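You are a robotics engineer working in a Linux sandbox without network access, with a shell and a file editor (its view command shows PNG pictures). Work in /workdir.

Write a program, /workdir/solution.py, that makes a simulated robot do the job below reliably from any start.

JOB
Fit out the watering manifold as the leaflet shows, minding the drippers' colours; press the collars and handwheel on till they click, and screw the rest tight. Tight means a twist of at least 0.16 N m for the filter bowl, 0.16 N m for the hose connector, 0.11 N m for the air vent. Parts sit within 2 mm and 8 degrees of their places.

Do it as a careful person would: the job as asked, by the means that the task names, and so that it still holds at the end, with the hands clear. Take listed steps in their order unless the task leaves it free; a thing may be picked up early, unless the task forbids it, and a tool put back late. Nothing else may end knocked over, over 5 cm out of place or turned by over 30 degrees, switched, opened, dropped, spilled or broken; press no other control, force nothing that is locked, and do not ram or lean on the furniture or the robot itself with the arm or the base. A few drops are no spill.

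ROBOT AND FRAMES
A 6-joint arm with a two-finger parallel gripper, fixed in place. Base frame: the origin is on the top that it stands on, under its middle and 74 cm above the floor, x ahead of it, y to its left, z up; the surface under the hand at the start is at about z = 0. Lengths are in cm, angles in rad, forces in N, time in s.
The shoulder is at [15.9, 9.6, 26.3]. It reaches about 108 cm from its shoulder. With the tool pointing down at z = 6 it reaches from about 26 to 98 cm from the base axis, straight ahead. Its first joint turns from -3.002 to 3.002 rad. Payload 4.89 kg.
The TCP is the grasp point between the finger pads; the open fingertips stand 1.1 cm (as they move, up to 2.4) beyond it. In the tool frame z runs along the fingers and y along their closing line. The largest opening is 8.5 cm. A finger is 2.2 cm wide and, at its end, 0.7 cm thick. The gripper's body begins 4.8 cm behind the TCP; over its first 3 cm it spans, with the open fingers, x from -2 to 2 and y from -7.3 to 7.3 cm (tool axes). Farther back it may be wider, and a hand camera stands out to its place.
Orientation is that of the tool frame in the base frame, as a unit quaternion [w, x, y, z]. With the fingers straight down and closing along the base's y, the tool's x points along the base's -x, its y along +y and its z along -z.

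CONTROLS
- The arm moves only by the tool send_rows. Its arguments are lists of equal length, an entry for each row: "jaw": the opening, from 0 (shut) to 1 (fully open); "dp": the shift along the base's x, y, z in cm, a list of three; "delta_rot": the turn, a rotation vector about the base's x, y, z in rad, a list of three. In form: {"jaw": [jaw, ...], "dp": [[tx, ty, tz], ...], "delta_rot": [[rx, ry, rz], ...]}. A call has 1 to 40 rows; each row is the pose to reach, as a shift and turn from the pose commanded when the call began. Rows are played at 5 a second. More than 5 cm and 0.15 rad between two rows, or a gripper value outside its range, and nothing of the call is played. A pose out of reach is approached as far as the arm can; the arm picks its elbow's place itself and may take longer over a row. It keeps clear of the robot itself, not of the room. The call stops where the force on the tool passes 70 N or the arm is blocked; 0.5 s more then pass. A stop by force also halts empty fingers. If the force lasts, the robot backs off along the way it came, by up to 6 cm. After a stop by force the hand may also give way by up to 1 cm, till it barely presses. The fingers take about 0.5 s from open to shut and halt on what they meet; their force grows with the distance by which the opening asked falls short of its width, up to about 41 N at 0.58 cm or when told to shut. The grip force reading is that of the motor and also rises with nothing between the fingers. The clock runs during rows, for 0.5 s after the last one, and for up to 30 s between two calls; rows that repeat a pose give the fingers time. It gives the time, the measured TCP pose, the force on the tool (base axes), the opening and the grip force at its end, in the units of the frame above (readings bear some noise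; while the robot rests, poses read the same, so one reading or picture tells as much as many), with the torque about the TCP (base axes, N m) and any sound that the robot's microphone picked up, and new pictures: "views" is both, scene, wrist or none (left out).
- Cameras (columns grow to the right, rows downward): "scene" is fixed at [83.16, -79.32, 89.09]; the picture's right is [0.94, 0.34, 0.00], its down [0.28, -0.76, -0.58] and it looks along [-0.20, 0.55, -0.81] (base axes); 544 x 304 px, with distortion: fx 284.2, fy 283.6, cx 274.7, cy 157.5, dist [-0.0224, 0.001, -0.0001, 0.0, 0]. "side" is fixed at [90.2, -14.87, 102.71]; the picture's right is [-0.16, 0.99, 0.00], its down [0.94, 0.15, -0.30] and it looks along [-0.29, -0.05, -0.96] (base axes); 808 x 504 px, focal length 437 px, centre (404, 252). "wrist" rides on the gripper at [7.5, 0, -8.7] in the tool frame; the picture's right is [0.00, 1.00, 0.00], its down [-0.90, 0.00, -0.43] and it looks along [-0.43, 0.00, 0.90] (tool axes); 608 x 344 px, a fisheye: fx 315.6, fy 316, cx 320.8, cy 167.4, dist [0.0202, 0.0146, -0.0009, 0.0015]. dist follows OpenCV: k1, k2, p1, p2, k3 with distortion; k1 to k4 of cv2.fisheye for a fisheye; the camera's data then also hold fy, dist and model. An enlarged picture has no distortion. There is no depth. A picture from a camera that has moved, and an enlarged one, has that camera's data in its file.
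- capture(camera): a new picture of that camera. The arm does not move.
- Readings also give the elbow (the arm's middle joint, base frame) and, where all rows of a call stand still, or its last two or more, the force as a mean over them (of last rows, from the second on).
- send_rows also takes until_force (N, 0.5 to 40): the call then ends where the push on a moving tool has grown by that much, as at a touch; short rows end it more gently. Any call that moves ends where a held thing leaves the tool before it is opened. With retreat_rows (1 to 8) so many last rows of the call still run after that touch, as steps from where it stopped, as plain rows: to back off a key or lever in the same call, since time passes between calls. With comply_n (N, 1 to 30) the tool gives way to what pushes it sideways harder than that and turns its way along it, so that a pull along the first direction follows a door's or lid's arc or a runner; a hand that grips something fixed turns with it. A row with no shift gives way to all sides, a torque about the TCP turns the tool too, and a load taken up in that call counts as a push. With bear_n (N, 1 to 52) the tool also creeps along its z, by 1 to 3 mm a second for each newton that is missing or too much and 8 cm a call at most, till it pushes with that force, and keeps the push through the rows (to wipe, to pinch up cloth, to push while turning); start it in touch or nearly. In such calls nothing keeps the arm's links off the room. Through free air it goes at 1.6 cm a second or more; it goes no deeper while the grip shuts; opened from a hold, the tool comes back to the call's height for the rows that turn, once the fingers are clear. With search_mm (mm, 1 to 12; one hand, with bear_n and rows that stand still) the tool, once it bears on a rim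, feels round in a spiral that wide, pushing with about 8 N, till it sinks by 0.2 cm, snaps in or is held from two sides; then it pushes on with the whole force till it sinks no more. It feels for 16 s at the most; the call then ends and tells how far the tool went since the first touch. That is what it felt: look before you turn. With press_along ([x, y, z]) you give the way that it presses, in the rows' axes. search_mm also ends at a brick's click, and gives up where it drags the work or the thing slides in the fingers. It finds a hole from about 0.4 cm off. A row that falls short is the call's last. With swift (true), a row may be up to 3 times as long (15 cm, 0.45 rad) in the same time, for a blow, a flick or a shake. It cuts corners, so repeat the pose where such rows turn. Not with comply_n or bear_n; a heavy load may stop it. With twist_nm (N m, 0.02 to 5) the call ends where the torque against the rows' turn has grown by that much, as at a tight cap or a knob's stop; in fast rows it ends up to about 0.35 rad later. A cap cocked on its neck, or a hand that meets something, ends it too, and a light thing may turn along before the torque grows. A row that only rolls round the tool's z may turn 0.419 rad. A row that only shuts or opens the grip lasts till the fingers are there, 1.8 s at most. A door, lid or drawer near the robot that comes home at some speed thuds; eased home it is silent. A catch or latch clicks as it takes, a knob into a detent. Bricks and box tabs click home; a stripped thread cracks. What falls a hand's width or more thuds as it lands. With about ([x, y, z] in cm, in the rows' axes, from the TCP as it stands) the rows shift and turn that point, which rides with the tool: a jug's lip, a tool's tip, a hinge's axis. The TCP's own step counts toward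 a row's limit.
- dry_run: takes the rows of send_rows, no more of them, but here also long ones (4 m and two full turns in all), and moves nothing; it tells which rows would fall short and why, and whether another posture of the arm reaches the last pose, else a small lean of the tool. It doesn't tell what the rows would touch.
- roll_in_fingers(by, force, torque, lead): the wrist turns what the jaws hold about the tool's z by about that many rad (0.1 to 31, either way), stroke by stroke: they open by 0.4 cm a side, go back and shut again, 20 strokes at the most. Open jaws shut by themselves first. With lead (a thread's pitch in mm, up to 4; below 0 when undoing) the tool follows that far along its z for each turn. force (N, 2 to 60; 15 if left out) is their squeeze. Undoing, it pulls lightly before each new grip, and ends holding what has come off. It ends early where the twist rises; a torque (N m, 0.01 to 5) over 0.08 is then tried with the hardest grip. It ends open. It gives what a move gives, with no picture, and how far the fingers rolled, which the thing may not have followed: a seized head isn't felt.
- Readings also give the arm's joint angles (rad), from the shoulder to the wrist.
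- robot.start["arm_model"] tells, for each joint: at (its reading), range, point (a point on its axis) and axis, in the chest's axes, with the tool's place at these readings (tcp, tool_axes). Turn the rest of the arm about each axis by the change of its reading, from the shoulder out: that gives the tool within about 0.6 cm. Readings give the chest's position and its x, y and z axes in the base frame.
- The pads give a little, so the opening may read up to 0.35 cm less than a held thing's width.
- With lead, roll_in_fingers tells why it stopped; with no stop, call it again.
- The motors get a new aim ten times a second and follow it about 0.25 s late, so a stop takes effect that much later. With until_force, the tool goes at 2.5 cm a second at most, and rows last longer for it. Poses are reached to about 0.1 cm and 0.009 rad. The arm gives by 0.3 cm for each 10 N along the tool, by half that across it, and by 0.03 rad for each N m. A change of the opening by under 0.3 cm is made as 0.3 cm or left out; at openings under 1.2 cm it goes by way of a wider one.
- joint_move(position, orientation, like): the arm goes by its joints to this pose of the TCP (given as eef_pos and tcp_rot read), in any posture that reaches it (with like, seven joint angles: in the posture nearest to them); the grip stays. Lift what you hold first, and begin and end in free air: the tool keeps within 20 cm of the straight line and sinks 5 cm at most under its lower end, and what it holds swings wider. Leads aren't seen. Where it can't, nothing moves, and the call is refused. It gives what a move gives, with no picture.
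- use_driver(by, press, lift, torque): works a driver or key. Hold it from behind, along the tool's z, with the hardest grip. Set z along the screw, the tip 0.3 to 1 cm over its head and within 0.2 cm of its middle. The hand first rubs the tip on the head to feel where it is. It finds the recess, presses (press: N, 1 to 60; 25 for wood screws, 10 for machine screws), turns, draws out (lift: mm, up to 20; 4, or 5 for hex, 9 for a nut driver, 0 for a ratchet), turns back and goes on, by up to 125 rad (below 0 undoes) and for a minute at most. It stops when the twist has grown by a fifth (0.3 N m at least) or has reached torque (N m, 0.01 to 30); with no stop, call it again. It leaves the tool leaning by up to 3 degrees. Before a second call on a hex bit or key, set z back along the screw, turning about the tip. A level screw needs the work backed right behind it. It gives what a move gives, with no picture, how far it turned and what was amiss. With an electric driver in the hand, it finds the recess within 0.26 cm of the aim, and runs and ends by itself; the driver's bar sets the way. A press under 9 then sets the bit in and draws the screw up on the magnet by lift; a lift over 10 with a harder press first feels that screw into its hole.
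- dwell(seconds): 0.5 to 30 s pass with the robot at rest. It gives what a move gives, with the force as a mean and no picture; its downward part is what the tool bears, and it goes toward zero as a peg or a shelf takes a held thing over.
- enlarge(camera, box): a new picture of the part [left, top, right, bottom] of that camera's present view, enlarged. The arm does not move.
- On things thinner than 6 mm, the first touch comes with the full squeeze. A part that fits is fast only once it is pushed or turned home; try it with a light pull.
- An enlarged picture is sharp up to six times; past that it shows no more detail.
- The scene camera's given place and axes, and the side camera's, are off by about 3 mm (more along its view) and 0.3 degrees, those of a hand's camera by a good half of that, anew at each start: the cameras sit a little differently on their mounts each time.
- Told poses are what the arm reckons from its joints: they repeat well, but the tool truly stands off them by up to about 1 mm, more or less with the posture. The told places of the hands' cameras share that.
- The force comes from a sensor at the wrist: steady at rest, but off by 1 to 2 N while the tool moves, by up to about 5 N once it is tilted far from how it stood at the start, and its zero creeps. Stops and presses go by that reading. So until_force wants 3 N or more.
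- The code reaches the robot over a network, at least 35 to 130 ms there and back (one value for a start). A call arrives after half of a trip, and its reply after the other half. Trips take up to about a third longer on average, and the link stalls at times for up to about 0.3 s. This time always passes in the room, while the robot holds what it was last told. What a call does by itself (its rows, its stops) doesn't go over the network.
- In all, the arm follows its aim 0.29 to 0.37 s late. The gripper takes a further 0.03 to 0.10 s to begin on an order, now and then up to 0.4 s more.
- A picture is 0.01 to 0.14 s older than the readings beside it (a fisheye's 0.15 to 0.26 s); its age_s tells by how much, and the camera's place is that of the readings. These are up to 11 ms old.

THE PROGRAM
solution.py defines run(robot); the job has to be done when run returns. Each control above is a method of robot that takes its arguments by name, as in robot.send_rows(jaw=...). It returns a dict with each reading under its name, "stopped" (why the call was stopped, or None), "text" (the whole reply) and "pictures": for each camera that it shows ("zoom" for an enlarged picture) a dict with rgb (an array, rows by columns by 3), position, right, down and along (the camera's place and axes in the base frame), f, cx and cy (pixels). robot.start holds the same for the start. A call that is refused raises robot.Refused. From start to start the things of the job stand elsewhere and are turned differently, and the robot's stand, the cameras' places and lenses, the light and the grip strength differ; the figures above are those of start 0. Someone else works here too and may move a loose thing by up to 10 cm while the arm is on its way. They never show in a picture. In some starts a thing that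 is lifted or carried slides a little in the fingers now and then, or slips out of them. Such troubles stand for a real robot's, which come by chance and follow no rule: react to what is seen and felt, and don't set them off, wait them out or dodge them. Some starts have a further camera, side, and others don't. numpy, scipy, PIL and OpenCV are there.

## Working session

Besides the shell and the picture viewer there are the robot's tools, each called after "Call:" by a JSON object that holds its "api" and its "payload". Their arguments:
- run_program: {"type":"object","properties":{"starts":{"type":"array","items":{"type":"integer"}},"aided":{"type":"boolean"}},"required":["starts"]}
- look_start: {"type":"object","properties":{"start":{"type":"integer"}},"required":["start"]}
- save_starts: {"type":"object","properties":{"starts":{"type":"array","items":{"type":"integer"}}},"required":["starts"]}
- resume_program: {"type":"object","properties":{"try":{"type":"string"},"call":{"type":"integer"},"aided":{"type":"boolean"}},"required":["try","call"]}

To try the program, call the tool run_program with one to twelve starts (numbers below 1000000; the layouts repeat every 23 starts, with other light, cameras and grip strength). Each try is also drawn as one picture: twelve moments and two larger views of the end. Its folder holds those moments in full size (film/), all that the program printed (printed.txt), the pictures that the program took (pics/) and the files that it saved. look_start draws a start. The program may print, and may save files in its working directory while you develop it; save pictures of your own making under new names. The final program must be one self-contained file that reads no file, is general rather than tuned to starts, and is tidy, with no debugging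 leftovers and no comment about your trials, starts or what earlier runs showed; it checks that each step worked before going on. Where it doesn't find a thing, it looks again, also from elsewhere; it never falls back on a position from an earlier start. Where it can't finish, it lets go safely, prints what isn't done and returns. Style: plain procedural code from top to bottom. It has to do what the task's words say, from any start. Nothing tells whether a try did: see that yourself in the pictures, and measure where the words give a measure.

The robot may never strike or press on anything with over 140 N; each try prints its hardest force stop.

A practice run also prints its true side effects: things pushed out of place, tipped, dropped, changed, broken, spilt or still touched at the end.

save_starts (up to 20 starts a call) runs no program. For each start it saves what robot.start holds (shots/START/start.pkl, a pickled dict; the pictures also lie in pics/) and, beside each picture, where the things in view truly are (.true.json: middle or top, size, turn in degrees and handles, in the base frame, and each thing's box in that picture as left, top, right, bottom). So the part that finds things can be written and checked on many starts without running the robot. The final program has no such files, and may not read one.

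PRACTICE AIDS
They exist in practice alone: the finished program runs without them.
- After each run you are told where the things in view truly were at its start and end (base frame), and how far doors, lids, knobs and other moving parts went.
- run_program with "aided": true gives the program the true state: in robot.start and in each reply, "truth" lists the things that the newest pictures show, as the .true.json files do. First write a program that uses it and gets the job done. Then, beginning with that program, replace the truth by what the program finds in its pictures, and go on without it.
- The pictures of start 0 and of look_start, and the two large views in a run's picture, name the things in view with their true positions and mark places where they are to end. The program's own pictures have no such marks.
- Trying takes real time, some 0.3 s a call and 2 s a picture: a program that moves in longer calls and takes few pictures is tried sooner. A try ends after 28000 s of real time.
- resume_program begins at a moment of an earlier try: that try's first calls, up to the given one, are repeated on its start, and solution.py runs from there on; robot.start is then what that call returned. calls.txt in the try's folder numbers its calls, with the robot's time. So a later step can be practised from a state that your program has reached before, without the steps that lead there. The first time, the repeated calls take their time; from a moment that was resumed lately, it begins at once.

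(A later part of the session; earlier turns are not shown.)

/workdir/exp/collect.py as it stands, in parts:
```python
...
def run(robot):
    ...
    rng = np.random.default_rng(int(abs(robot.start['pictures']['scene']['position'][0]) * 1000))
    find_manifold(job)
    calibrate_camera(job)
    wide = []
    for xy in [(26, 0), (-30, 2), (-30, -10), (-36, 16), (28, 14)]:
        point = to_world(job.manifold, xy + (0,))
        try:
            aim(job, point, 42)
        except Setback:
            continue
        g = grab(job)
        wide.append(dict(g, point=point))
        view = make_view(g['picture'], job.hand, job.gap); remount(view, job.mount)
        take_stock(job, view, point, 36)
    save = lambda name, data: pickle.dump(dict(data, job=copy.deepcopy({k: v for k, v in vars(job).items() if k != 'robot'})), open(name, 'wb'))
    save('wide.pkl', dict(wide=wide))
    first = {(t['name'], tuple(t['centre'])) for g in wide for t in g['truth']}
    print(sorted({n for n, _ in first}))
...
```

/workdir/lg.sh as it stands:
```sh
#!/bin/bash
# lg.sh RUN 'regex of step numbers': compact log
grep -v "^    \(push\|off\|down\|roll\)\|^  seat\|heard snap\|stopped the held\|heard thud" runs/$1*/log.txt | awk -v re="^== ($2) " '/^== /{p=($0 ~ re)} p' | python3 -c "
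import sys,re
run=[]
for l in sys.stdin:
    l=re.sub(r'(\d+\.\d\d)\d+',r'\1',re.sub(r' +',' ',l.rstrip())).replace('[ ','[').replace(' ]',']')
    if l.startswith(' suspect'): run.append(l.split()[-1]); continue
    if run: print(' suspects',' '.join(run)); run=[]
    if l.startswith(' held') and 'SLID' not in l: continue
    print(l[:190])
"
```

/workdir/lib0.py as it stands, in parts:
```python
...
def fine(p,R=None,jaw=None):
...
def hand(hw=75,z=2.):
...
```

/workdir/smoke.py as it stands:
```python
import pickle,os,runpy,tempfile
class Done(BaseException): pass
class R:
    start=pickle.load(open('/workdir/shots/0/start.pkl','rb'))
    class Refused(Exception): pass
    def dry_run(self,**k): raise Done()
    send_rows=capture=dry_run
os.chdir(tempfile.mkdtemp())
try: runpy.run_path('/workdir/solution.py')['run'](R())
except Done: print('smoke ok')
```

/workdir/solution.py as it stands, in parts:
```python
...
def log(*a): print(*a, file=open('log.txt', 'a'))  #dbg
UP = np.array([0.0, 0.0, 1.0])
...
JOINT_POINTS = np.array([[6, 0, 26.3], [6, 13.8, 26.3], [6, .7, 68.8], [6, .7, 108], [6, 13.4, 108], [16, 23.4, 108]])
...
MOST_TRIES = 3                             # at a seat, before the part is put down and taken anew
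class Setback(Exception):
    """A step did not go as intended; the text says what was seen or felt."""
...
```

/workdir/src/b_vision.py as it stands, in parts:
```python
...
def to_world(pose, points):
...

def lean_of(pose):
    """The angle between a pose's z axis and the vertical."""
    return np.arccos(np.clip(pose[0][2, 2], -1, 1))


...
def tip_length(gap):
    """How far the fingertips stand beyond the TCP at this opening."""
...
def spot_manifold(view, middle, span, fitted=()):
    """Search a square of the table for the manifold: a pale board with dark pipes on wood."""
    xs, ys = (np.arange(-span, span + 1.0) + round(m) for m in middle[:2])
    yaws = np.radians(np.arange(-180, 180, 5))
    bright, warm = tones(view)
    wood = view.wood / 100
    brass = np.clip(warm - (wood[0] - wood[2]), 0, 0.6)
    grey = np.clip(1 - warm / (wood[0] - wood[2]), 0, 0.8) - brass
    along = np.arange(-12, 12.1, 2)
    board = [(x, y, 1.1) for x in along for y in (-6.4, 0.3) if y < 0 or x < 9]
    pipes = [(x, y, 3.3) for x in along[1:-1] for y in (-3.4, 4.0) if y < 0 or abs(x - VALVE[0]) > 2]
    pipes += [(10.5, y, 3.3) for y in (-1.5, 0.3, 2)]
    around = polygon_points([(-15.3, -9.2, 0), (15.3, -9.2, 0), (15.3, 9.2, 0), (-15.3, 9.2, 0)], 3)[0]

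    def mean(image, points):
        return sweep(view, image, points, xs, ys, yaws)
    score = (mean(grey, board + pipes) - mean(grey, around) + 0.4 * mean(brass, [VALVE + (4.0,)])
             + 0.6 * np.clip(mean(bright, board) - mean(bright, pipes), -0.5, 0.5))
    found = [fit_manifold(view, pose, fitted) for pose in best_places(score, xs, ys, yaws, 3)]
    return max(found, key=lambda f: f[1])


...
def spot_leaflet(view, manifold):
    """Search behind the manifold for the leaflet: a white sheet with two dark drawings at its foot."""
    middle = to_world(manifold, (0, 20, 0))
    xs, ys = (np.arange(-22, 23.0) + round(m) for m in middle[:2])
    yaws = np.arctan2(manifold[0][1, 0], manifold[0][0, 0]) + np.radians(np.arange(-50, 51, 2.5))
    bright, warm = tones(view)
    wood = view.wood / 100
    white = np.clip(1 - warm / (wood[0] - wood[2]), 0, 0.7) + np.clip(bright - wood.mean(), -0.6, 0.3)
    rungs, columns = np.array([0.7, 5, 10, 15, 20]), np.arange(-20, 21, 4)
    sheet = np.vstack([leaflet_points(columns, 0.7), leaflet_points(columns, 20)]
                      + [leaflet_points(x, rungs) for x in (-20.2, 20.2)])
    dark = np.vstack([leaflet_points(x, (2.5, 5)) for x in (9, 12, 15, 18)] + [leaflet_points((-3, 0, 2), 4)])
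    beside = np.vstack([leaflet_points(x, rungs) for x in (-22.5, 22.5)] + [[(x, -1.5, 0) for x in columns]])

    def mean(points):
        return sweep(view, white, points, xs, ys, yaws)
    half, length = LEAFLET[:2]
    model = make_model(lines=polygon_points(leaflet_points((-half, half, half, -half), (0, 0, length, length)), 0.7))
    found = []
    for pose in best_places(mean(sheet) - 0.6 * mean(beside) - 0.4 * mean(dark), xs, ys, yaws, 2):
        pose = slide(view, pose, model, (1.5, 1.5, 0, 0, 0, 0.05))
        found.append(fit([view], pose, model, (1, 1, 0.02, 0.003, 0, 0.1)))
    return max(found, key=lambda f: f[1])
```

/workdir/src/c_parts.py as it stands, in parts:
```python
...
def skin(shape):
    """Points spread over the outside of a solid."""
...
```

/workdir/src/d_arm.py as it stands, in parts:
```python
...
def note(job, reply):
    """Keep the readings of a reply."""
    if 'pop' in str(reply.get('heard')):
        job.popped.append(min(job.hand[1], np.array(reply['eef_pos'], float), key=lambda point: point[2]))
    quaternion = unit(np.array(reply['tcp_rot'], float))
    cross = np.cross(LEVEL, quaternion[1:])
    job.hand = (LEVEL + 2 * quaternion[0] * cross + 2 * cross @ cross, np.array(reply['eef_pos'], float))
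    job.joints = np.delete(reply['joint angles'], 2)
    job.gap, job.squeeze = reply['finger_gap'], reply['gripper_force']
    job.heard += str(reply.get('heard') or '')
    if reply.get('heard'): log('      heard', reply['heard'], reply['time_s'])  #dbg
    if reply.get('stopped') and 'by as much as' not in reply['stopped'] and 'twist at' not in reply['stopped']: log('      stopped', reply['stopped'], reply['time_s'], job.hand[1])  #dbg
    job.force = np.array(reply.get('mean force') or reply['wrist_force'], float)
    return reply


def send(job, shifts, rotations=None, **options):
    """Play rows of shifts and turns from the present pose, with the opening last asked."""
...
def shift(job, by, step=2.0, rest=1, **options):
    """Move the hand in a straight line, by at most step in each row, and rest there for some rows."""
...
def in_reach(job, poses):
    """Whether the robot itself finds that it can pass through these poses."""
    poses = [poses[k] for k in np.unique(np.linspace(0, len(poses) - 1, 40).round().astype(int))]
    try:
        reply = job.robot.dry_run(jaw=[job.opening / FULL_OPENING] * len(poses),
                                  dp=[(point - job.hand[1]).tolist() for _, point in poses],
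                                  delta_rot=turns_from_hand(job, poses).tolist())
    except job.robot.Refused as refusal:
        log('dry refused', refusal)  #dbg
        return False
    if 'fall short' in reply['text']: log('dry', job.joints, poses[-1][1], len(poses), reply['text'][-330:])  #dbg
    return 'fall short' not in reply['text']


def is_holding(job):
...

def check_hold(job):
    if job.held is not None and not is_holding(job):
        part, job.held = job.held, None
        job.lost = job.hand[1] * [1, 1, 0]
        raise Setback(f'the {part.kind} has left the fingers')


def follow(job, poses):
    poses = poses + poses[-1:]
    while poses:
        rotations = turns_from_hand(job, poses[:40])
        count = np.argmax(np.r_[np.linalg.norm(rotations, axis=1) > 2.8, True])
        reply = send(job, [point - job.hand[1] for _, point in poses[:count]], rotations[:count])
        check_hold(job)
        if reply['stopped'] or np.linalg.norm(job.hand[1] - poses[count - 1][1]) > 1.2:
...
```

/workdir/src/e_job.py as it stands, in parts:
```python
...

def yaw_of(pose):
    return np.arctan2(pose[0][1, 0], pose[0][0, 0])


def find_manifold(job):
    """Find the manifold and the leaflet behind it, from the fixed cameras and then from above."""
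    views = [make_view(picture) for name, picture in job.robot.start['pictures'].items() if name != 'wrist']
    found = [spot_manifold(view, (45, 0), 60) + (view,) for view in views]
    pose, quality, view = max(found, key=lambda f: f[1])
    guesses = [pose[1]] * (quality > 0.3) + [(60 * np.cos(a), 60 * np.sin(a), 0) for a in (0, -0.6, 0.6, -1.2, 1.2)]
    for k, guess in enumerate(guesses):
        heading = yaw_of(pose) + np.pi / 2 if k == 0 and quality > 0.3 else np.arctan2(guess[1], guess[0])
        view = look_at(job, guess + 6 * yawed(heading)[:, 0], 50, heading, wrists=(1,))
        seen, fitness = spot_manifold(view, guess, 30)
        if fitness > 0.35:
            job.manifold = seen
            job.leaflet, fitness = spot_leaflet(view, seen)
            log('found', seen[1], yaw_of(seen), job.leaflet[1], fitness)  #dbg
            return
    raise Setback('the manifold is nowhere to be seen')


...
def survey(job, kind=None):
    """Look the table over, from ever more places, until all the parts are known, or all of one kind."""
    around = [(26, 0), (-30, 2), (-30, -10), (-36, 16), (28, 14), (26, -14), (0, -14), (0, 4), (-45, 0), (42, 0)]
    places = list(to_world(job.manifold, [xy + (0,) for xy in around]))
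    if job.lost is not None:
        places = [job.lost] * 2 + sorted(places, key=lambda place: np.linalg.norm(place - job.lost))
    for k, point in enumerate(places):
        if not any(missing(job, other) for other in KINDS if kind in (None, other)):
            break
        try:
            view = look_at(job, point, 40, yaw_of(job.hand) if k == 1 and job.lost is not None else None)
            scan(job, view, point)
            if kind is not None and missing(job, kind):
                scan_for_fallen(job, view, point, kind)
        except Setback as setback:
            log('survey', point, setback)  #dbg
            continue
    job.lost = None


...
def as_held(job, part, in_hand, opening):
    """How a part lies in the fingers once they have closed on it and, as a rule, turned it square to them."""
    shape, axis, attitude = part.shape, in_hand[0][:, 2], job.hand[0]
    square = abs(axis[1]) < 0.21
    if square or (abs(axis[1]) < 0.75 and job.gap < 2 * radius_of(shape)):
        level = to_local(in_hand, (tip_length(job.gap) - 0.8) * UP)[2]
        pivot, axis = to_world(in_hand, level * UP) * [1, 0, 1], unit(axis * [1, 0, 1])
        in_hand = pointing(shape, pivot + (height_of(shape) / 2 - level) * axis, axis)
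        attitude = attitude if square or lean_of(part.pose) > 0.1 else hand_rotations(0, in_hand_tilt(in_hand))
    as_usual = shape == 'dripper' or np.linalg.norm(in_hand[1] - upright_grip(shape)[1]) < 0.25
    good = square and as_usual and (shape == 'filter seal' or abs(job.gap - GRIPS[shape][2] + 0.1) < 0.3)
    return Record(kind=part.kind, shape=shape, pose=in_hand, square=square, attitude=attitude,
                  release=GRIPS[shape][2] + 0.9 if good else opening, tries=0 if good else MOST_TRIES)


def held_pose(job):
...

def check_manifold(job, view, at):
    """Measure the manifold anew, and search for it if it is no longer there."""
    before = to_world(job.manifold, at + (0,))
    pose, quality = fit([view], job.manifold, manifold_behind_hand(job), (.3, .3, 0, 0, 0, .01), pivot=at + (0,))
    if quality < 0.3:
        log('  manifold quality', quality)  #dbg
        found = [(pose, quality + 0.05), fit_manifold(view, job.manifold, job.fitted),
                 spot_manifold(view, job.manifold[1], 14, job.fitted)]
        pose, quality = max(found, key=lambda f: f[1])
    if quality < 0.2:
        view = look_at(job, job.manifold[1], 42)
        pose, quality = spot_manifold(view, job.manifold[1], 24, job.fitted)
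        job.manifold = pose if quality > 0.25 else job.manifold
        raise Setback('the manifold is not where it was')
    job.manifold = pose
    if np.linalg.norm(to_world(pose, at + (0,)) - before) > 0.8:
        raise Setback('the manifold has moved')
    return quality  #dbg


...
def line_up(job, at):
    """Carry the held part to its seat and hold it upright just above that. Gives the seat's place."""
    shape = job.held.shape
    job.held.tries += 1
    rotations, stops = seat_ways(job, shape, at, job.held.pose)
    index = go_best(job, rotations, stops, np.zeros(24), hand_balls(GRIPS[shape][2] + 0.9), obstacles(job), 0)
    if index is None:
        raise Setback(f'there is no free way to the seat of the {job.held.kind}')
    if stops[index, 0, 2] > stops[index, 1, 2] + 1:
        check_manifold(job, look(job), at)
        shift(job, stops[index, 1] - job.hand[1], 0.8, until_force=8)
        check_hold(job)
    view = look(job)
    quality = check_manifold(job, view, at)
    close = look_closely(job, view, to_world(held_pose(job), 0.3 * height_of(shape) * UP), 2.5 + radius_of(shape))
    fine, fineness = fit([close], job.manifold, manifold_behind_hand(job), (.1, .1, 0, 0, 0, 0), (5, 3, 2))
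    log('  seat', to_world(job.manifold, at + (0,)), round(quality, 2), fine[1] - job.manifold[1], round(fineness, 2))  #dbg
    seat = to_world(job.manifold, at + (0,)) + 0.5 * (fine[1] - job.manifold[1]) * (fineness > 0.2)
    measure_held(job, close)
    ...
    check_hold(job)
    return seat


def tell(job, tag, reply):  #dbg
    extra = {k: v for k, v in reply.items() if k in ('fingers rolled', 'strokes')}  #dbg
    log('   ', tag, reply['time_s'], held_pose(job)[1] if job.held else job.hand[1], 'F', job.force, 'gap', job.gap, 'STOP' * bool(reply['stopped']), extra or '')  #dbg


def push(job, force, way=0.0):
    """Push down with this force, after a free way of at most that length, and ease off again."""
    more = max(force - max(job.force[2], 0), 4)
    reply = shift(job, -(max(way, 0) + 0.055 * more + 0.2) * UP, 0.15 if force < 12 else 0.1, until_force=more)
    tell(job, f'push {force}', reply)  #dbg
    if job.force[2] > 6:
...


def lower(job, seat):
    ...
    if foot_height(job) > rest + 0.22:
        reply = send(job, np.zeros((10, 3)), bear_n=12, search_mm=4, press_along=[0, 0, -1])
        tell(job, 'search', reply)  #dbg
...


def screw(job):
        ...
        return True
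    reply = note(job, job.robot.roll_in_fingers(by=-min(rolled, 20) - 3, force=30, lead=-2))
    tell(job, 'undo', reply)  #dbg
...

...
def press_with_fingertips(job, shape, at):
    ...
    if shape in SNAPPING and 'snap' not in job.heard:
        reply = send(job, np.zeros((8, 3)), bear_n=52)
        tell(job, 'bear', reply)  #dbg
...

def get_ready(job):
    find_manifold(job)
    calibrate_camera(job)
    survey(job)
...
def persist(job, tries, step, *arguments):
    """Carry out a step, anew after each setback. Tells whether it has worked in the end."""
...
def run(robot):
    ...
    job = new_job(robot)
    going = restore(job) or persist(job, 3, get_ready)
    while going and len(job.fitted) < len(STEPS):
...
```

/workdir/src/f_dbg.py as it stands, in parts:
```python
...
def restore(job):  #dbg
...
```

```bash
cd /workdir && for d in runs/040_*; do echo $d $(grep -c "heard snap" $d/log.txt) snaps; awk '/^== (12|13|14|17) /{p=1} /^== (15|16|18) /{p=0} p' $d/log.txt | grep "roll\|inspect" | sed 's/ \+/ /g' | awk '{ if ($1=="roll") printf "roll z=%s %s %s| ", $5, $(NF-3), $(NF-2); else printf "%s %s %s %s %s| ", $1,$4,$5,$6,$7}'; echo; done; ls runs/040_start1012 runs/040_start1012/film
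```

```text
runs/040_start1012 7 snaps
roll z=-23.722 rolled': 17.802,| roll z=-23.68 rolled': 0.663,| inspect 0.008 -0.004] 1.12 | roll z=-36.227 rolled': 17.872,| inspect -0.033] 0.68  | inspect -0.04 ] 1.01 | roll z=-31.563 rolled': 18.553,| inspect -0.088] 0.63  | 
runs/040_start1013 7 snaps
roll z=3.685] rolled': 18.326,| roll z=3.684] rolled': 0.332,| inspect 0.023] 1.05  | roll z=3.733] rolled': 17.977,| roll z=3.693] rolled': 0.681,| inspect -0.037] 0.64  | inspect 0.02 ] 1.15 | roll z=3.634] rolled': 17.89,| inspect -0.086] 0.66  | 
runs/040_start1014 7 snaps
roll z=-22.546 rolled': 17.453,| roll z=-22.471 rolled': 1.449,| inspect 0.008] 1.05  | roll z=-39.381 rolled': 18.151,| roll z=-39.283 rolled': 0.524,| inspect -0.025 -0.019] 0.72 | inspect 0.039] 1.07  | roll z=-33.088 rolled': 17.453,| roll z=-33.057 rolled': 1.449,| inspect -0.054] 0.71  | 
runs/040_start1015 7 snaps
roll z=-18.835 rolled': 18.064,| inspect -0.001] 1.09  | roll z=-27.762 rolled': 15.533,| roll z=-27.756 rolled': 3.159,| inspect -0.016 -0.023] 0.65 | inspect 0.005 -0.006] 1.04 | roll z=-24.229 rolled': 18.448,| inspect -0.006 -0.059] 0.67 | 
runs/040_start1016 7 snaps
roll z=-22.71 rolled': 18.5,| roll z=-22.718 rolled': 0.122,| inspect -0.002 0.003] 1.09 | roll z=-35.744 rolled': 17.994,| inspect -0.039 -0.039] 0.63 | inspect -0.006] 1.1  | roll z=-30.76 rolled': 17.977,| roll z=-30.687 rolled': 0.646,| inspect -0.004 -0.093] 0.71 | 
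runs/040_start1017 7 snaps
roll z=3.7 rolled': 18.832,| inspect 0.011] 1.02  | roll z=3.782] rolled': 18.762,| inspect 0.02 -0.024] 0.74 | inspect 0.003] 1.11  | roll z=3.88 rolled': 18.762,| inspect 0.015 -0.067] 0.6 | 
runs/040_start1018 7 snaps
roll z=-23.72 rolled': 17.977,| roll z=-23.747 rolled': 0.489,| inspect 0.03 -0.012] 1.12 | roll z=-29.597 rolled': 18.326,| roll z=-29.642 rolled': 0.157,| inspect -0.016 -0.026] 0.82 | inspect 0.019] 1.08  | roll z=-27.26 rolled': 17.628,| roll z=-27.229 rolled': 1.065,| inspect -0.033 -0.082] 0.7 | 
runs/040_start1019 7 snaps
roll z=-22.907 rolled': 18.396,| inspect 0.05 ] 1.05 | roll z=-39.191 rolled': 18.151,| roll z=-39.078 rolled': 0.332,| inspect -0.056 0.001] 0.64 | inspect 0.054] 1.1  | roll z=-32.985 rolled': 18.448,| inspect -0.059] 0.75  | 
runs/040_start1020 7 snaps
roll z=3.745] rolled': 18.937,| inspect 0.021] 1.06  | roll z=3.757] rolled': 17.802,| roll z=3.696] rolled': 0.681,| inspect -0.01 ] 0.63 | inspect -0.01 ] 1.14 | roll z=3.709] rolled': 19.199,| roll z=3.729] rolled': 1.065,| inspect 0.08 -0.067] 0.69 | 
runs/040_start1021 7 snaps
roll z=-18.938 rolled': 18.082,| inspect -0.018] 1.08  | roll z=-28.471 rolled': 18.151,| roll z=-28.554 rolled': 0.506,| inspect 0.016 -0.051] 0.71 | inspect 0.019 -0.023] 1.06 | roll z=-24.927 rolled': 18.57,| inspect -0.021 -0.114] 0.7 | 
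runs/040_start1022 7 snaps
roll z=3.802] rolled': 17.802,| roll z=3.741] rolled': 0.681,| inspect 0.044] 1.09  | roll z=4.307] rolled': 18.85,| roll z=4.217] rolled': 2.269,| inspect -0.002 -0.019] 0.68 | inspect 0.044] 1.04  | roll z=3.75 rolled': 16.581,| roll z=3.719] rolled': 1.85,| inspect -0.015 -0.041] 0.69 | 
runs/040_start1023 7 snaps
roll z=3.708] rolled': 18.5,| roll z=3.689] rolled': 0.454,| inspect -0.02 ] 1.09 | roll z=3.892] rolled': 18.343,| inspect -0.019 -0.038] 0.72 | inspect 0.017] 1.1  | roll z=3.699] rolled': 16.581,| roll z=3.688] rolled': 2.251,| inspect -0.025 -0.09 ] 0.56| 
runs/040_start1012:
calls.txt
film
film.png
log.txt
pics
printed.txt
solution.py
state_0.pkl
state_123.pkl
state_147.pkl
state_176.pkl
state_200.pkl
state_230.pkl
state_240.pkl
state_314.pkl
state_33.pkl
state_341.pkl
state_366.pkl
state_393.pkl
state_409.pkl
state_448.pkl
state_477.pkl
state_525.pkl
state_577.pkl
state_595.pkl
state_630.pkl
state_64.pkl
state_657.pkl
state_698.pkl
state_93.pkl

runs/040_start1012/film:
00_0s.png
01_38s.png
02_77s.png
03_127s.png
04_181s.png
05_254s.png
06_360s.png
07_500s.png
08_653s.png
09_908s.png
10_1067s.png
11_1256s.png
```

View /workdir/runs/040_start1013/film.png

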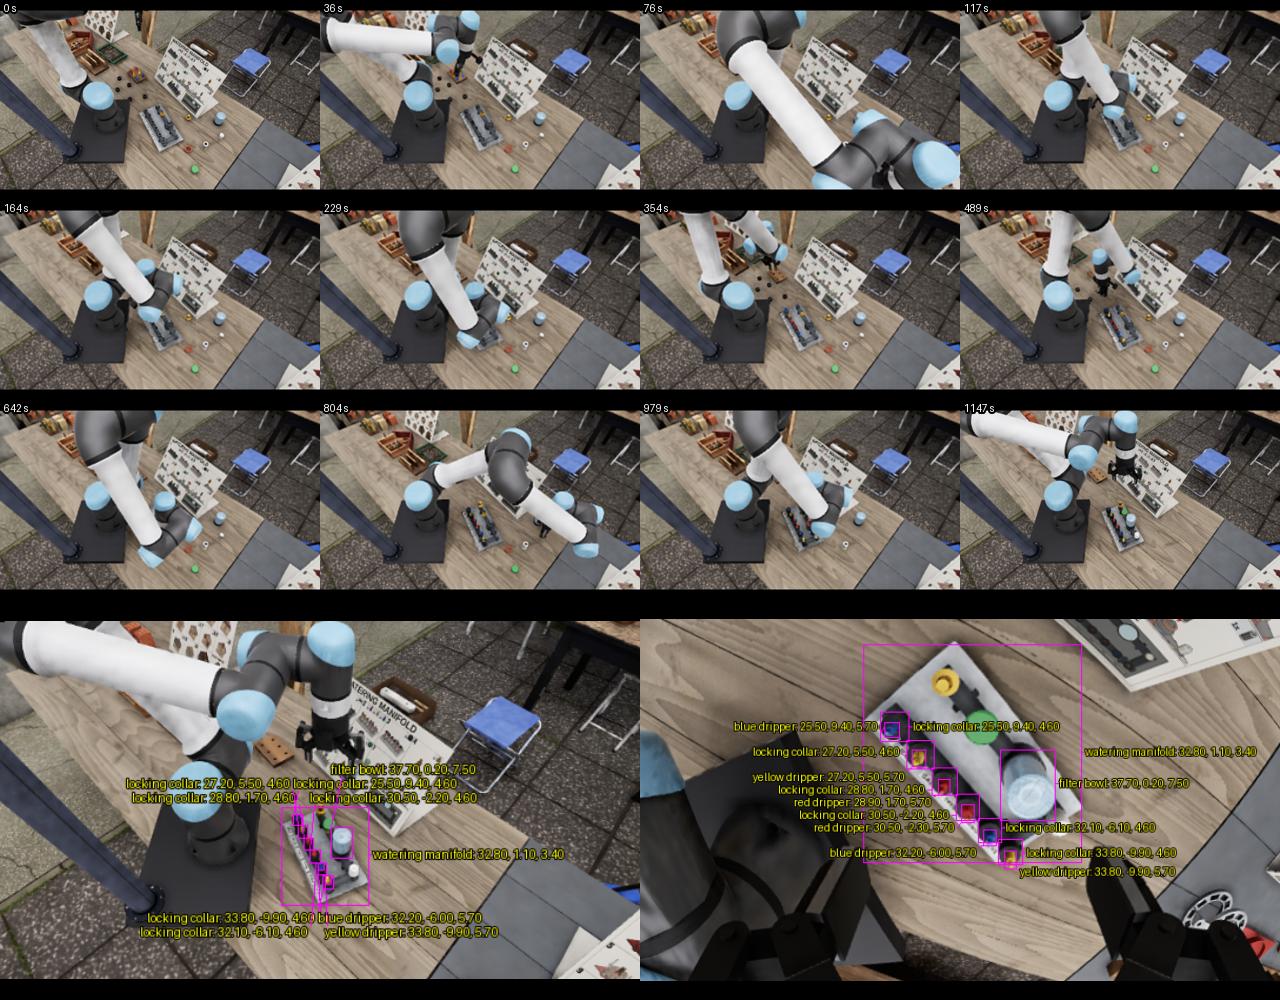

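```bash
cd /workdir && grep -n "roll_in" runs/040_start1022/calls.txt | cut -c1-420; grep -rh "twist" exp/*.txt runs/0{0,1}*/printed.txt 2>/dev/null | cut -c1-300 | head -8; ./lg.sh 040_start1012 '7|8|9|10|11|15' | grep -v "^ again\|^ inspect" | head -70
```

```text
480:480 737.5 s roll_in_fingers
481:481 759.2 s roll_in_fingers
502:502 847.0 s roll_in_fingers
503:503 871.3 s roll_in_fingers
612:612 1084.6 s roll_in_fingers
613:613 1109.2 s roll_in_fingers
    roll 187.5 [33.597 18.649  3.68 ] F [-0.74  1.29  0.61] M [-0.15, -0.13, 0.01] gap 4.17 0.1 q6 -0.15 {'stopped': 'the twist at the wrist rose to the torque asked for', 'stops so far': '1, the hardest at 107 N', 'fingers rolled': 18.658, 'strokes': 8}
stopped: the twist at the wrist rose to the torque asked for
    roll 199.9 [33.547 18.62   3.7  ] F [-0.14  0.03 -0.01] M [0.02, 0.02, -0.01] gap 4.17 0.1 q6 -0.075 {'stopped': 'the twist at the wrist rose to the torque asked for', 'stops so far': '1, the hardest at 107 N', 'fingers rolled': 0.0, 'strokes': 2}
stopped: the twist at the wrist rose to the torque asked for
    roll 211.9 [33.493 18.604  3.71 ] F [-0.85  0.66  0.1 ] M [-0.11, -0.13, 0.01] gap 4.17 0.0 q6 -0.04 {'stopped': 'the twist at the wrist rose to the torque asked for', 'stops so far': '1, the hardest at 107 N', 'fingers rolled': 0.0, 'strokes': 2}
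stopped: the twist at the wrist rose to the torque asked for
    roll 325.7 [49.474  4.883  3.81 ] F [-1.12  0.27 -0.36] M [-0.05, -0.17, 0.0] gap 3.64 0.0 q6 1.607 {'stopped': 'the twist at the wrist rose to the torque asked for', 'stops so far': '1, the hardest at 107 N', 'fingers rolled': 2.234, 'strokes': 3}
stopped: the twist at the wrist rose to the torque asked for
== 7 ('fit_part', 'collar') call 230 t 310.3
 approach 0.0 4.6 0.05
 gripped collar [43.77 -16.47 -0.] gap 2.77 43.8 [0.31 0.41 0.98] tilt 0.0 axis [0. 0. -1.] 1.57
 lifted 2.77 [0.04 0. 2.81] -0.0 True 0
 stopped stopped in row 5: the held thing left the tool; the commanded pose is now the measured one 323.2 [51.79 -23.34 10.]
SETBACK the collar has left the fingers 240
== 7 ('fit_part', 'collar') call 240 t 323.2
 suspects 0.54]
 examined collar [50.81 -14.15 1.42] lean 1.58 0.86 [-26.73 3.91 1.42]
 approach 3.6 4.2 0.05
 gripped collar [51.21 -14.77 1.42] gap 2.81 43.7 [-0.77 -0.47 -0.96] tilt 0.64 axis [0.80 -0.00 -0.59] 1.90
 lifted 2.81 [-1.14 0. 2.68] -0.94 True 3
 set down [57.03 -12.04 0.03] lean 0.0 tilt 0.94 low 0.03 0.0
 approach 0.0 4.6 0.05
 gripped collar [51.44 -22.96 -0.] gap 2.77 44.0 [0.41 0.42 1.09] tilt 0.0 axis [-0.00 -0.00 -1.] 1.57
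 lifted 2.77 [-0.00 0. 2.84] 0.0 True 0
 stopped stopped in row 10: it sank and bears again, or is held from two sides; the commanded pose is now the measured one 432.9 [62.68 -32.12 6.74]
 search 432.9 [62.70 -32.12 3.85] F [-0.23 1.37 7.83] gap 2.77 STOP
== 8 ('fit_part', 'collar') call 314 t 441.1
 approach 0.0 4.6 0.05
 gripped collar [57.08 -12.05 -0.] gap 2.77 43.6 [0.49 0.45 1.48] tilt 0.01 axis [0.00 0.00 -1.] 1.56
 lifted 2.77 [-0.04 0. 2.86] -0.01 True 0
 stopped stopped in row 10: it sank and bears again, or is held from two sides; the commanded pose is now the measured one 473.0 [66.22 -34.65 6.66]
 search 473.0 [66.18 -34.67 3.74] F [-0.67 1.82 6.86] gap 2.77 STOP
== 9 ('fit_part', 'collar') call 341 t 476.3
 approach 0.0 4.6 0.05
 gripped collar [39.45 -8.79 -0.] gap 2.7 43.6 [0.5 0.51 1.1] tilt 0.0 axis [-0.00 0.00 -1.] 1.57
 lifted 2.7 [0.02 0. 2.85] 0.0 True 0
 stopped stopped in row 10: it sank and bears again, or is held from two sides; the commanded pose is now the measured one 509.2 [69.53 -37.15 6.68]
 search 509.2 [69.51 -37.12 3.73] F [-1.55 2.6 8.21] gap 2.7 STOP
== 10 ('fit_part', 'collar') call 366 t 512.5
 approach 0.0 4.6 0.05
 gripped collar [36.31 -14.45 -0.] gap 2.81 43.8 [0.36 0.68 1.24] tilt 0.0 axis [0.00 0.00 -1.] 1.57
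 lifted 2.81 [-0.00 -0. 2.87] -0.0 True 0
 stopped stopped in row 10: it sank and bears again, or is held from two sides; the commanded pose is now the measured one 544.7 [72.93 -39.67 6.79]
 search 544.7 [72.90 -39.69 3.87] F [-1.72 2.49 8.17] gap 2.81 STOP
== 11 ('fit_part', 'collar') call 393 t 556.4
 approach 0.0 4.6 0.05
 gripped collar [33.47 -5.31 -0.] gap 0.0 33.1 [0.3 0.66 0.45] tilt 0.01 axis [-0.00 -0.00 -1.] -1.57
SETBACK the fingers have not closed on the collar 409
== 11 ('fit_part', 'collar') call 409 t 589.7
 approach 0.0 4.6 0.05
 gripped collar [25.60 -10.18 -0.] gap 2.81 43.9 [0.02 0.26 0.49] tilt 0.0 axis [0. 0. -1.] -1.57
 lifted 2.81 [0.01 -0. 2.83] -0.0 True 0
== 15 ('fit_part', 'filter seal') call 577 t 998.4
 approach 0.0 5.6 0.05
 gripped filter seal [65.32 -47.32 -0.] gap 2.81 3.3 [0.72 0.37 1.12] tilt 0.0 axis [-0.00 0.00 -1.] 1.57
 lifted 2.81 [-0.00 -0. 2.45] 0.0 True 0
 held [-0.00 -0. 2.45] [([0.16, 0.05, 2.5], 0.01, 0.57), ([-0.09, -0.02, 2.88], -0.0, 0.76)] SLID
 stopped stopped in row 6: the held thing left the tool; the commanded pose is now the measured one 1019.5 [74.7 -31.49 8.72]
SETBACK the filter seal has left the fingers 595
== 15 ('fit_part', 'filter seal') call 595 t 1021.5
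 suspects 0.58]
 examined filter seal [74.67 -31.60 5.59] lean 0.01 1.09 [2.88 4.13 5.59]
```

```bash
cd /workdir && ./lg.sh 040_start1013 '12' | head -50; ./lg.sh 040_start1014 '15'; grep -B8 -A12 "not closed" runs/040_start1022/log.txt | cut -c1-200
```

```text
== 12 ('fit_part', 'hose connector') call 440 t 641.9
 approach 0.0 4.6 0.05
 again 1.15 0.39 [-0.03 -0.02 -0.] False
 gripped hose connector [48.33 5.60 0.] gap 2.81 49.7 [0.71 0.13 0.44] tilt 0.0 axis [-0.00 -0.00 -1.] -1.56
 lifted 1.41 [-0.01 0. 2.79] 0.0 True 0
 held [-0.01 0. 2.79] [([-0.27, -0.04, 2.79], 0.0, 0.28), ([0.4, 0.01, 2.7], -0.27, 0.35)] SLID
SETBACK the hose connector has slid in the fingers 455
== 12 ('fit_part', 'hose connector') call 455 t 659.7
 set down [51.02 -3.00 2.75] lean 0.0 tilt 0.27 low 2.76 0.0
 approach 0.0 4.6 0.05
 again 1.16 0.32 [0.65 -0.10 -0.] False
 gripped hose connector [51.67 -3.11 -0.] gap 2.81 49.6 [0.44 0.18 0.87] tilt 0.01 axis [-0.00 -0.00 -1.] -1.56
 lifted 2.81 [0.01 0. 2.85] 0.0 True 0
 manifold quality 0.14
SETBACK the manifold has moved 474
== 12 ('fit_part', 'hose connector') call 474 t 685.0
 inspect [-0.06 0.03 0.02] 1.05
== 15 ('fit_part', 'filter seal') call 507 t 856.3
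 approach 0.0 5.6 0.05
 again 1.11 1.13 [-0.12 0.01 0.] False
 gripped filter seal [80.69 -48.26 0.] gap 2.82 3.2 [0.25 -0.1 1.87] tilt 0.01 axis [-0.00 -0.00 -1.] 1.57
 lifted 2.82 [0.02 0. 2.46] 0.0 True 0
 inspect [0.05 -0.01 0.26] 0.68
 examined filter seal [74.62 -33.05 5.46] lean 0.14 0.98 [2.88 4.28 5.46]
SETBACK the filter seal has not gone home 553
== 15 ('fit_part', 'filter seal') call 553 t 915.7
 inspect [0.05 -0.05 -0.01] 1.12
    push 10 388.7 [36.972 -3.939  3.714] F [-0.6 -0.4  1.7] gap 1.23 STOP 
    off [-0.013 -0.047]
    push 20 390.9 [36.962 -3.939  3.704] F [-0.7 -0.4  0.9] gap 1.23 STOP 
  inspect [ 0.043 -0.042  0.027] 1.01
== 6 ('fit_part', 'collar') call 268 t 394.3
  approach 0.0 4.6 0.05
  again 0.91 0.59 [ 0.029  0.033 -0.   ] False
  gripped collar [11.605 47.221 -0.   ] gap 0.0 28.0 [-0.46 -0.29  0.43] tilt 0.01 axis [-0.006 -0.003 -1.   ] -1.571
SETBACK the fingers have not closed on the collar 283
== 6 ('fit_part', 'collar') call 283 t 417.4
  approach 0.0 4.6 0.05
  again 0.83 0.54 [ 0.026  0.009 -0.   ] False
  gripped collar [18.86  52.581 -0.   ] gap 2.73 37.6 [-0.39  0.44  1.19] tilt 0.01 axis [ 0.005 -0.006 -1.   ] -1.571
  lifted 2.73 [-0.015  0.     2.86 ] -0.0 True 0
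  seat [24.986 13.327  0.   ] 0.51 [-0.018  0.039  0.   ] 0.48
  held [-0.015  0.     2.86 ] [([-0.08, -0.01, 2.9], -0.01, 0.88), ([-0.08, -0.01, 2.9], -0.01, 0.88)] 
    down 445.5 [25.042 13.345  5.018] F [-0.4  0.4  0.5] gap 2.73  
    push 10 453.7 [24.972 13.315  3.918] F [-0.6 -0.2  1.6] gap 2.73 STOP 
    off [0.044 0.009]
      heard snap 455.6
    push 16 455.6 [24.99  13.346  3.738] F [ 0.6  1.5 -1. ] gap 2.68 STOP 
```

```bash
cd /workdir && awk '/^== 11 /{p=1} /^== 13 /{p=0} p' runs/040_start1013/log.txt | cut -c1-210; sed -n 440,480p runs/040_start1013/calls.txt | tr '\n' ';'; ls runs/040_start1013/pics | grep -v json | awk -F_ '$1>=440 && $1<=480' | tr '\n' ' '
```

```text
== 11 ('fit_part', 'collar') call 415 t 603.5
  approach 0.0 4.6 0.05
  again 1.0 0.68 [-0.108 -0.018 -0.   ] False
  gripped collar [-0.555 21.505 -0.   ] gap 2.74 49.9 [0.32 0.35 0.36] tilt 0.0 axis [-0.001  0.002 -1.   ] -1.573
  lifted 2.74 [-0.    0.    2.83] 0.0 True 0
  seat [33.616 -9.767  0.   ] 0.53 [-0.014 -0.005  0.   ] 0.52
  held [-0.    0.    2.83] [([-0.02, -0.04, 2.9], 0.0, 0.75), ([-0.02, -0.04, 2.9], 0.0, 0.75)] 
    down 631.0 [33.604 -9.813  4.949] F [0.5 0.  0.1] gap 2.74  
    push 10 633.8 [33.604 -9.753  3.869] F [ 0.4 -0.2  1. ] gap 2.74 STOP 
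    off [-0.023 -0.004]
    push 16 636.0 [33.594 -9.743  3.819] F [0.2 0.2 0.6] gap 2.66 STOP 
      heard snap 638.6
    push 24 638.6 [33.592 -9.718  3.699] F [-0.8 -0.4 -2.1] gap 2.66 STOP 
  inspect [-0.046  0.037 -0.088] 0.73
== 12 ('fit_part', 'hose connector') call 440 t 641.9
  approach 0.0 4.6 0.05
  again 1.15 0.39 [-0.03  -0.022 -0.   ] False
  gripped hose connector [48.335  5.609  0.   ] gap 2.81 49.7 [0.71 0.13 0.44] tilt 0.0 axis [-0.002 -0.002 -1.   ] -1.569
  lifted 1.41 [-0.019  0.     2.79 ] 0.0 True 0
  seat [30.822 12.253 -0.   ] 0.55 [-0.     0.028 -0.   ] 0.37
  held [-0.019  0.     2.79 ] [([-0.27, -0.04, 2.79], 0.0, 0.28), ([0.4, 0.01, 2.7], -0.27, 0.35)] SLID
SETBACK the hose connector has slid in the fingers 455
== 12 ('fit_part', 'hose connector') call 455 t 659.7
  set down [51.023 -3.004  2.757] lean 0.0 tilt 0.27 low 2.76 0.0
  approach 0.0 4.6 0.05
  again 1.16 0.32 [ 0.654 -0.106 -0.   ] False
  gripped hose connector [51.678 -3.11  -0.   ] gap 2.81 49.6 [0.44 0.18 0.87] tilt 0.01 axis [-0.004 -0.003 -1.   ] -1.567
  lifted 2.81 [0.013 0.    2.85 ] 0.0 True 0
  manifold quality 0.14567274514313847
SETBACK the manifold has moved 474
== 12 ('fit_part', 'hose connector') call 474 t 685.0
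  seat [32.272 12.245  0.   ] 0.53 [0.016 0.012 0.   ] 0.43
  held [0.013 0.    2.85 ] [([-0.02, -0.0, 2.87], 0.01, 0.9), ([-0.02, -0.0, 2.87], 0.01, 0.9)] 
    push 10 699.2 [32.275 12.265  4.375] F [0.  0.5 0.3] gap 2.77 STOP 
    off [-0.024 -0.013]
    roll 762.1 [32.348 12.307  3.685] F [0.15 0.09 0.52] gap 4.14  {'fingers rolled': 18.326, 'strokes': 7}
    roll 783.2 [32.282 12.283  3.684] F [0.15 0.29 0.49] gap 4.11 STOP {'fingers rolled': 0.332, 'strokes': 2}
  inspect [-0.069  0.038  0.023] 1.05
440 642.2 s enlarge;441 642.5 s dry_run;442 645.1 s send_rows;443 646.6 s send_rows;444 646.7 s capture;445 646.8 s enlarge;446 650.4 s send_rows;447 651.5 s send_rows;448 653.0 s send_rows;449 654.6 s send_rows;450 654.8 s dry_run;451 657.1 s send_rows;452 657.2 s capture;453 659.7 s send_rows;454 659.8 s capture;455 660.1 s enlarge;456 660.5 s dry_run;457 663.0 s send_rows;458 664.5 s send_rows;459 666.1 s send_rows;460 668.4 s send_rows;461 668.7 s dry_run;462 670.2 s send_rows;463 671.8 s send_rows;464 671.9 s capture;465 672.0 s enlarge;466 673.4 s send_rows;467 674.5 s send_rows;468 677.9 s send_rows;469 679.0 s send_rows;470 680.5 s send_rows;471 682.0 s send_rows;472 682.2 s dry_run;473 685.0 s send_rows;474 685.1 s capture;475 686.6 s dry_run;476 688.0 s send_rows;477 688.1 s capture;478 690.6 s send_rows;479 690.7 s capture;480 690.9 s enlarge;443_wrist.png 444_zoom.png 461_wrist.png 462_zoom.png 467_wrist.png 468_zoom.png 478_wrist.png 479_zoom.png 
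```

```bash
cd /workdir && cp -r src src_bak40 && python3 - <<'EOF'
import re
def sub(f, a, b, n=1):
    s = open(f).read()
    assert s.count(a) >= 1, (f, a)
    if n == 1: assert s.count(a) == 1, (f, a, s.count(a))
    open(f, 'w').write(s.replace(a, b))
D, E, C, B, F = 'src/d_arm.py', 'src/e_job.py', 'src/c_parts.py', 'src/b_vision.py', 'src/f_dbg.py'
sub(D, '''def check_hold(job):
    if job.held is not None and not is_holding(job):
        part, job.held = job.held, None
        job.lost = job.hand[1] * [1, 1, 0]
        raise Setback(f'the {part.kind} has left the fingers')
''', '''def check_hold(job):
    """Make sure that a held part is still there, and that it has not slid to where it is narrower."""
    held = job.held
    if held is not None and not is_holding(job):
        job.held, job.lost = None, on_table(job.hand[1])
        raise Setback(f'the {held.kind} has left the fingers')
    if held is not None and job.gap < held.gap - 0.3:
        _, across, along = to_world(held.pose, skin(held.shape)).T
        tip = tip_length(job.gap)
        slid = tip - along[np.abs(across) > job.gap / 2 + 0.05].min(initial=tip)
        held.pose, held.gap, held.tries = (held.pose[0], held.pose[1] + slid * UP), job.gap, MOST_TRIES
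        log('  narrower', job.gap, slid)  #dbg
        raise Setback(f'the {held.kind} has slid in the fingers')
''')
sub(E, "square=square, attitude=attitude,\n", "square=square, attitude=attitude, gap=job.gap,\n")
sub(B, '''def lean_of(pose):''', '''def on_table(points):
    return points * [1, 1, 0]


def yaw_of(pose):
    return np.arctan2(pose[0][1, 0], pose[0][0, 0])


def lean_of(pose):''')
sub(E, '''def yaw_of(pose):
    return np.arctan2(pose[0][1, 0], pose[0][0, 0])


''', '')
sub(B, "np.arctan2(manifold[0][1, 0], manifold[0][0, 0])", "yaw_of(manifold)")
for f in (C, D, E):
    s = open(f).read()
    s = re.sub(r'\((middle \+ way|place - view\.pose\[1\]|place - rotations @ middle_of\(held\.shape, held\.pose\))\) \* \[1, 1, 0\]', r'on_table(\1)', s)
    s = re.sub(r'((?:part\.pose|pose|JOINT_POINTS)\[\d\]|middle) \* \[1, 1, 0\]', r'on_table(\1)', s)
    open(f, 'w').write(s)
# debug hooks that leave nothing behind when stripped
sub(D, '''    except job.robot.Refused as refusal:
        log('dry refused', refusal)  #dbg''', '''    except job.robot.Refused:
        log('dry refused', sys.exc_info()[1])  #dbg''')
sub(E, '''        except Setback as setback:
            log('survey', point, setback)  #dbg''', '''        except Setback:
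            log('survey', point, sys.exc_info()[1])  #dbg''')
sub(D, "    job.force = np.array(reply.get('mean force')", "    LAST[0] = reply  #dbg\n    job.force = np.array(reply.get('mean force')")
sub(E, '''def tell(job, tag, reply):  #dbg
    extra = {k: v for k, v in reply.items() if k in ('fingers rolled', 'strokes')}  #dbg
    log('   ', tag, reply['time_s'], held_pose(job)[1] if job.held else job.hand[1], 'F', job.force, 'gap', job.gap, 'STOP' * bool(reply['stopped']), extra or '')  #dbg


''', '')
s = open(E).read()
s = re.sub(r"tell\(job, (.*), reply\)  #dbg", r"tell(job, \1)  #dbg", s)
s = s.replace("    reply = shift(job, -(max(way, 0)", "    shift(job, -(max(way, 0)")
s = s.replace("reply = send(job, np.zeros((10, 3))", "send(job, np.zeros((10, 3))")
s = s.replace("reply = send(job, np.zeros((8, 3))", "send(job, np.zeros((8, 3))")
s = s.replace("    reply = note(job, job.robot.roll_in_fingers(by=-min", "    note(job, job.robot.roll_in_fingers(by=-min")
s = s.replace("    return quality  #dbg\n", "    LAST[1] = quality  #dbg\n")
s = s.replace("    quality = check_manifold(job, view, at)\n", "    check_manifold(job, view, at)\n")
s = s.replace("at + (0,)), round(quality, 2), fine[1]", "at + (0,)), round(LAST[1], 2), fine[1]")
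s = s.replace("job.leaflet, fitness = spot_leaflet(view, seen)", "job.leaflet = spot_leaflet(view, seen)")
s = s.replace("going = restore(job) or persist(job, 3, get_ready)", "going = persist(job, 3, get_ready)")
s = s.replace("def get_ready(job):\n", "def get_ready(job):\n    if restore(job): return  #dbg\n")
open(E, 'w').write(s)
s = open(B).read()
assert s.endswith("    return max(found, key=lambda f: f[1])\n")
open(B, 'w').write(s[:-1] + "[0]\n")
open(F, 'a').write('''import sys  #dbg
LAST = [None, 0]  #dbg
def tell(job, tag):  #dbg
    reply = LAST[0]  #dbg
    extra = {k: v for k, v in reply.items() if k in ('fingers rolled', 'strokes')}  #dbg
    log('   ', tag, reply['time_s'], held_pose(job)[1] if job.held else job.hand[1], 'F', job.force, 'gap', job.gap, 'STOP' * bool(reply['stopped']), extra or '')  #dbg
''')
EOF
grep -n "\[1, 1, 0\]" src/*.py | cut -c1-170; ./mk.sh; python3 smoke.py; grep -v '#dbg' solution.py | awk 'length > 120 {print NR": "length": "$0}' | cut -c1-175; cat exp/one.py; cat rs.sh; python3 -m pyflakes --version
```

```text
src/b_vision.py:46:    return points * [1, 1, 0]
1966 solution.py
smoke ok
53: 121: PIPES = [((-12.45 + 8.3 * k, -3.4), 0) for k in range(3)] + [((x, 4), 0) for x in (-11.7, -4, 3.4)] + [((10.5, -3.8), 1)]
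215: 141:     return Record(pose=(left @ right, np.array(picture['position'], float)), rgb=picture['rgb'], tone=tone, wood=wood_tone(tone), colours={},
597: 123:     return np.stack([np.outer(radii, np.cos(a)), np.outer(radii, np.sin(a)), np.outer(heights, a ** 0)], -1).reshape(-1, 3)
658: 125:     return Record(kind=kind, shape=shape, pose=pose, merit=quality + 0.3 * coverage(view, likeness(view, kind), shape, pose))
694: 124:     middles = np.stack(np.meshgrid(point[0] + across, point[1] + across, np.arange(0.4, 7.5, size / 30)), -1).reshape(-1, 3)
699: 124:     axes = np.c_[np.cos(turn_by), np.sin(turn_by), 0 * turn_by] * np.sqrt(1 - rise_by ** 2)[:, None] + rise_by[:, None] * UP
717: 128:             pixels = np.vstack([pixels, project(view, to_world(pose, 0.85 * skin(shape)[::7] + 0.075 * height_of(shape) * UP))])
718: 130:             layer = np.r_[np.rint(np.arctan2(normals[:, 1], normals[:, 0]) * 8 / np.pi).astype(int) % 8, [8] * (len(pixels) - 60)]
719: 125:             x, y = (np.rint((pixels - project(view, nominal)) / shrink * zooms[:, None, None] / 14).astype(int) + 40 + low).T
755: 122:     seats = [compose(job.manifold, standing(at, SEATS[shape][1])) for step, at in STEPS[len(job.fitted):] if step == kind]
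758: 131:     part = max((refine(job, views, kind, pose, screens) for pose in (part.pose, flipped(shape, part.pose))), key=lambda p: p.merit)
1056: 122:     lengths = np.maximum(np.linalg.norm(np.diff(points, axis=0), axis=1) / 3.6, np.arccos(np.minimum(cosines, 1)) / 0.125)
1343: 121:     level, aside, depth = (a.ravel() for a in np.meshgrid(np.linspace(0.1, 0.9, 9) * height, np.linspace(-0.75, 0.75, 7),
1361: 131:     k, best = np.unique([(n, row.argmax()) for choice in choices for n, row in enumerate(choice) if row.max() > -np.inf], axis=0).T
1363: 122:     points = part.pose[1] + level[best, None] * axis - spun(rotations[k], np.c_[aside[best], -across, 2.35 - depth[best]])
1364: 133:     costs = 3 * np.maximum(slant[k, 0], np.abs(tilts[k])) + 6 * np.abs(ay[k, 0]) + 2 * (1.4 - merits[k, best]) + 8 * ~rightable[k, 0]
1374: 125:     points = part.pose[1] + (height_of(part.shape) - 1.9) * UP - spun(rotations, np.c_[0 * skew, 0.6 * skew, 0.8 + 0 * skew])
1456: 131:     seen, other = (shifted(close, part.kind, pose, (0.7, 0.7, 0), screens) for pose in (part.pose, flipped(part.shape, part.pose)))
1477: 127:     side = max(sides, key=lambda s: min((distances(points + s + rises, blocks) - radii).min(), 0.25) - 0.1 * np.linalg.norm(s))
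1564: 135:     costs = np.maximum(9 - room, 0) + 0.5 * np.maximum(np.abs(reach - 56) - 14, 0) + 0.03 * np.linalg.norm(spots - job.hand[1], axis=1)
1887: 145:     job = Record(robot=robot, hand=(LEVEL, np.zeros(3)), opening=FULL_OPENING, mount=np.zeros(6), manifold=None, leaflet=None, rack=[], loose=[],


def run(robot):
    robot = Counted(robot)
    job = new_job(robot)
    restore(job)
    print(persist(job, 3, fit_part, *STEPS[len(job.fitted)]))
    while job.popped:
        persist(job, 1, mend)
#!/bin/bash
# rs.sh RUN CALL [extra]: build solution.py to resume from a saved state
cd /workdir; ./mk.sh $3
python3 - "$1" "$2" <<'P'
import sys,base64,glob
f=glob.glob(f'/workdir/runs/{sys.argv[1]}*/**/state_{sys.argv[2]}.pkl',recursive=True)[0]
s=open('/workdir/solution.py').read().replace('STATE = None',"STATE = '%s'"%base64.b64encode(open(f,'rb').read()).decode())
open('/workdir/solution.py','w').write(s); print(f)
P
python3.13: No module named pyflakes
```

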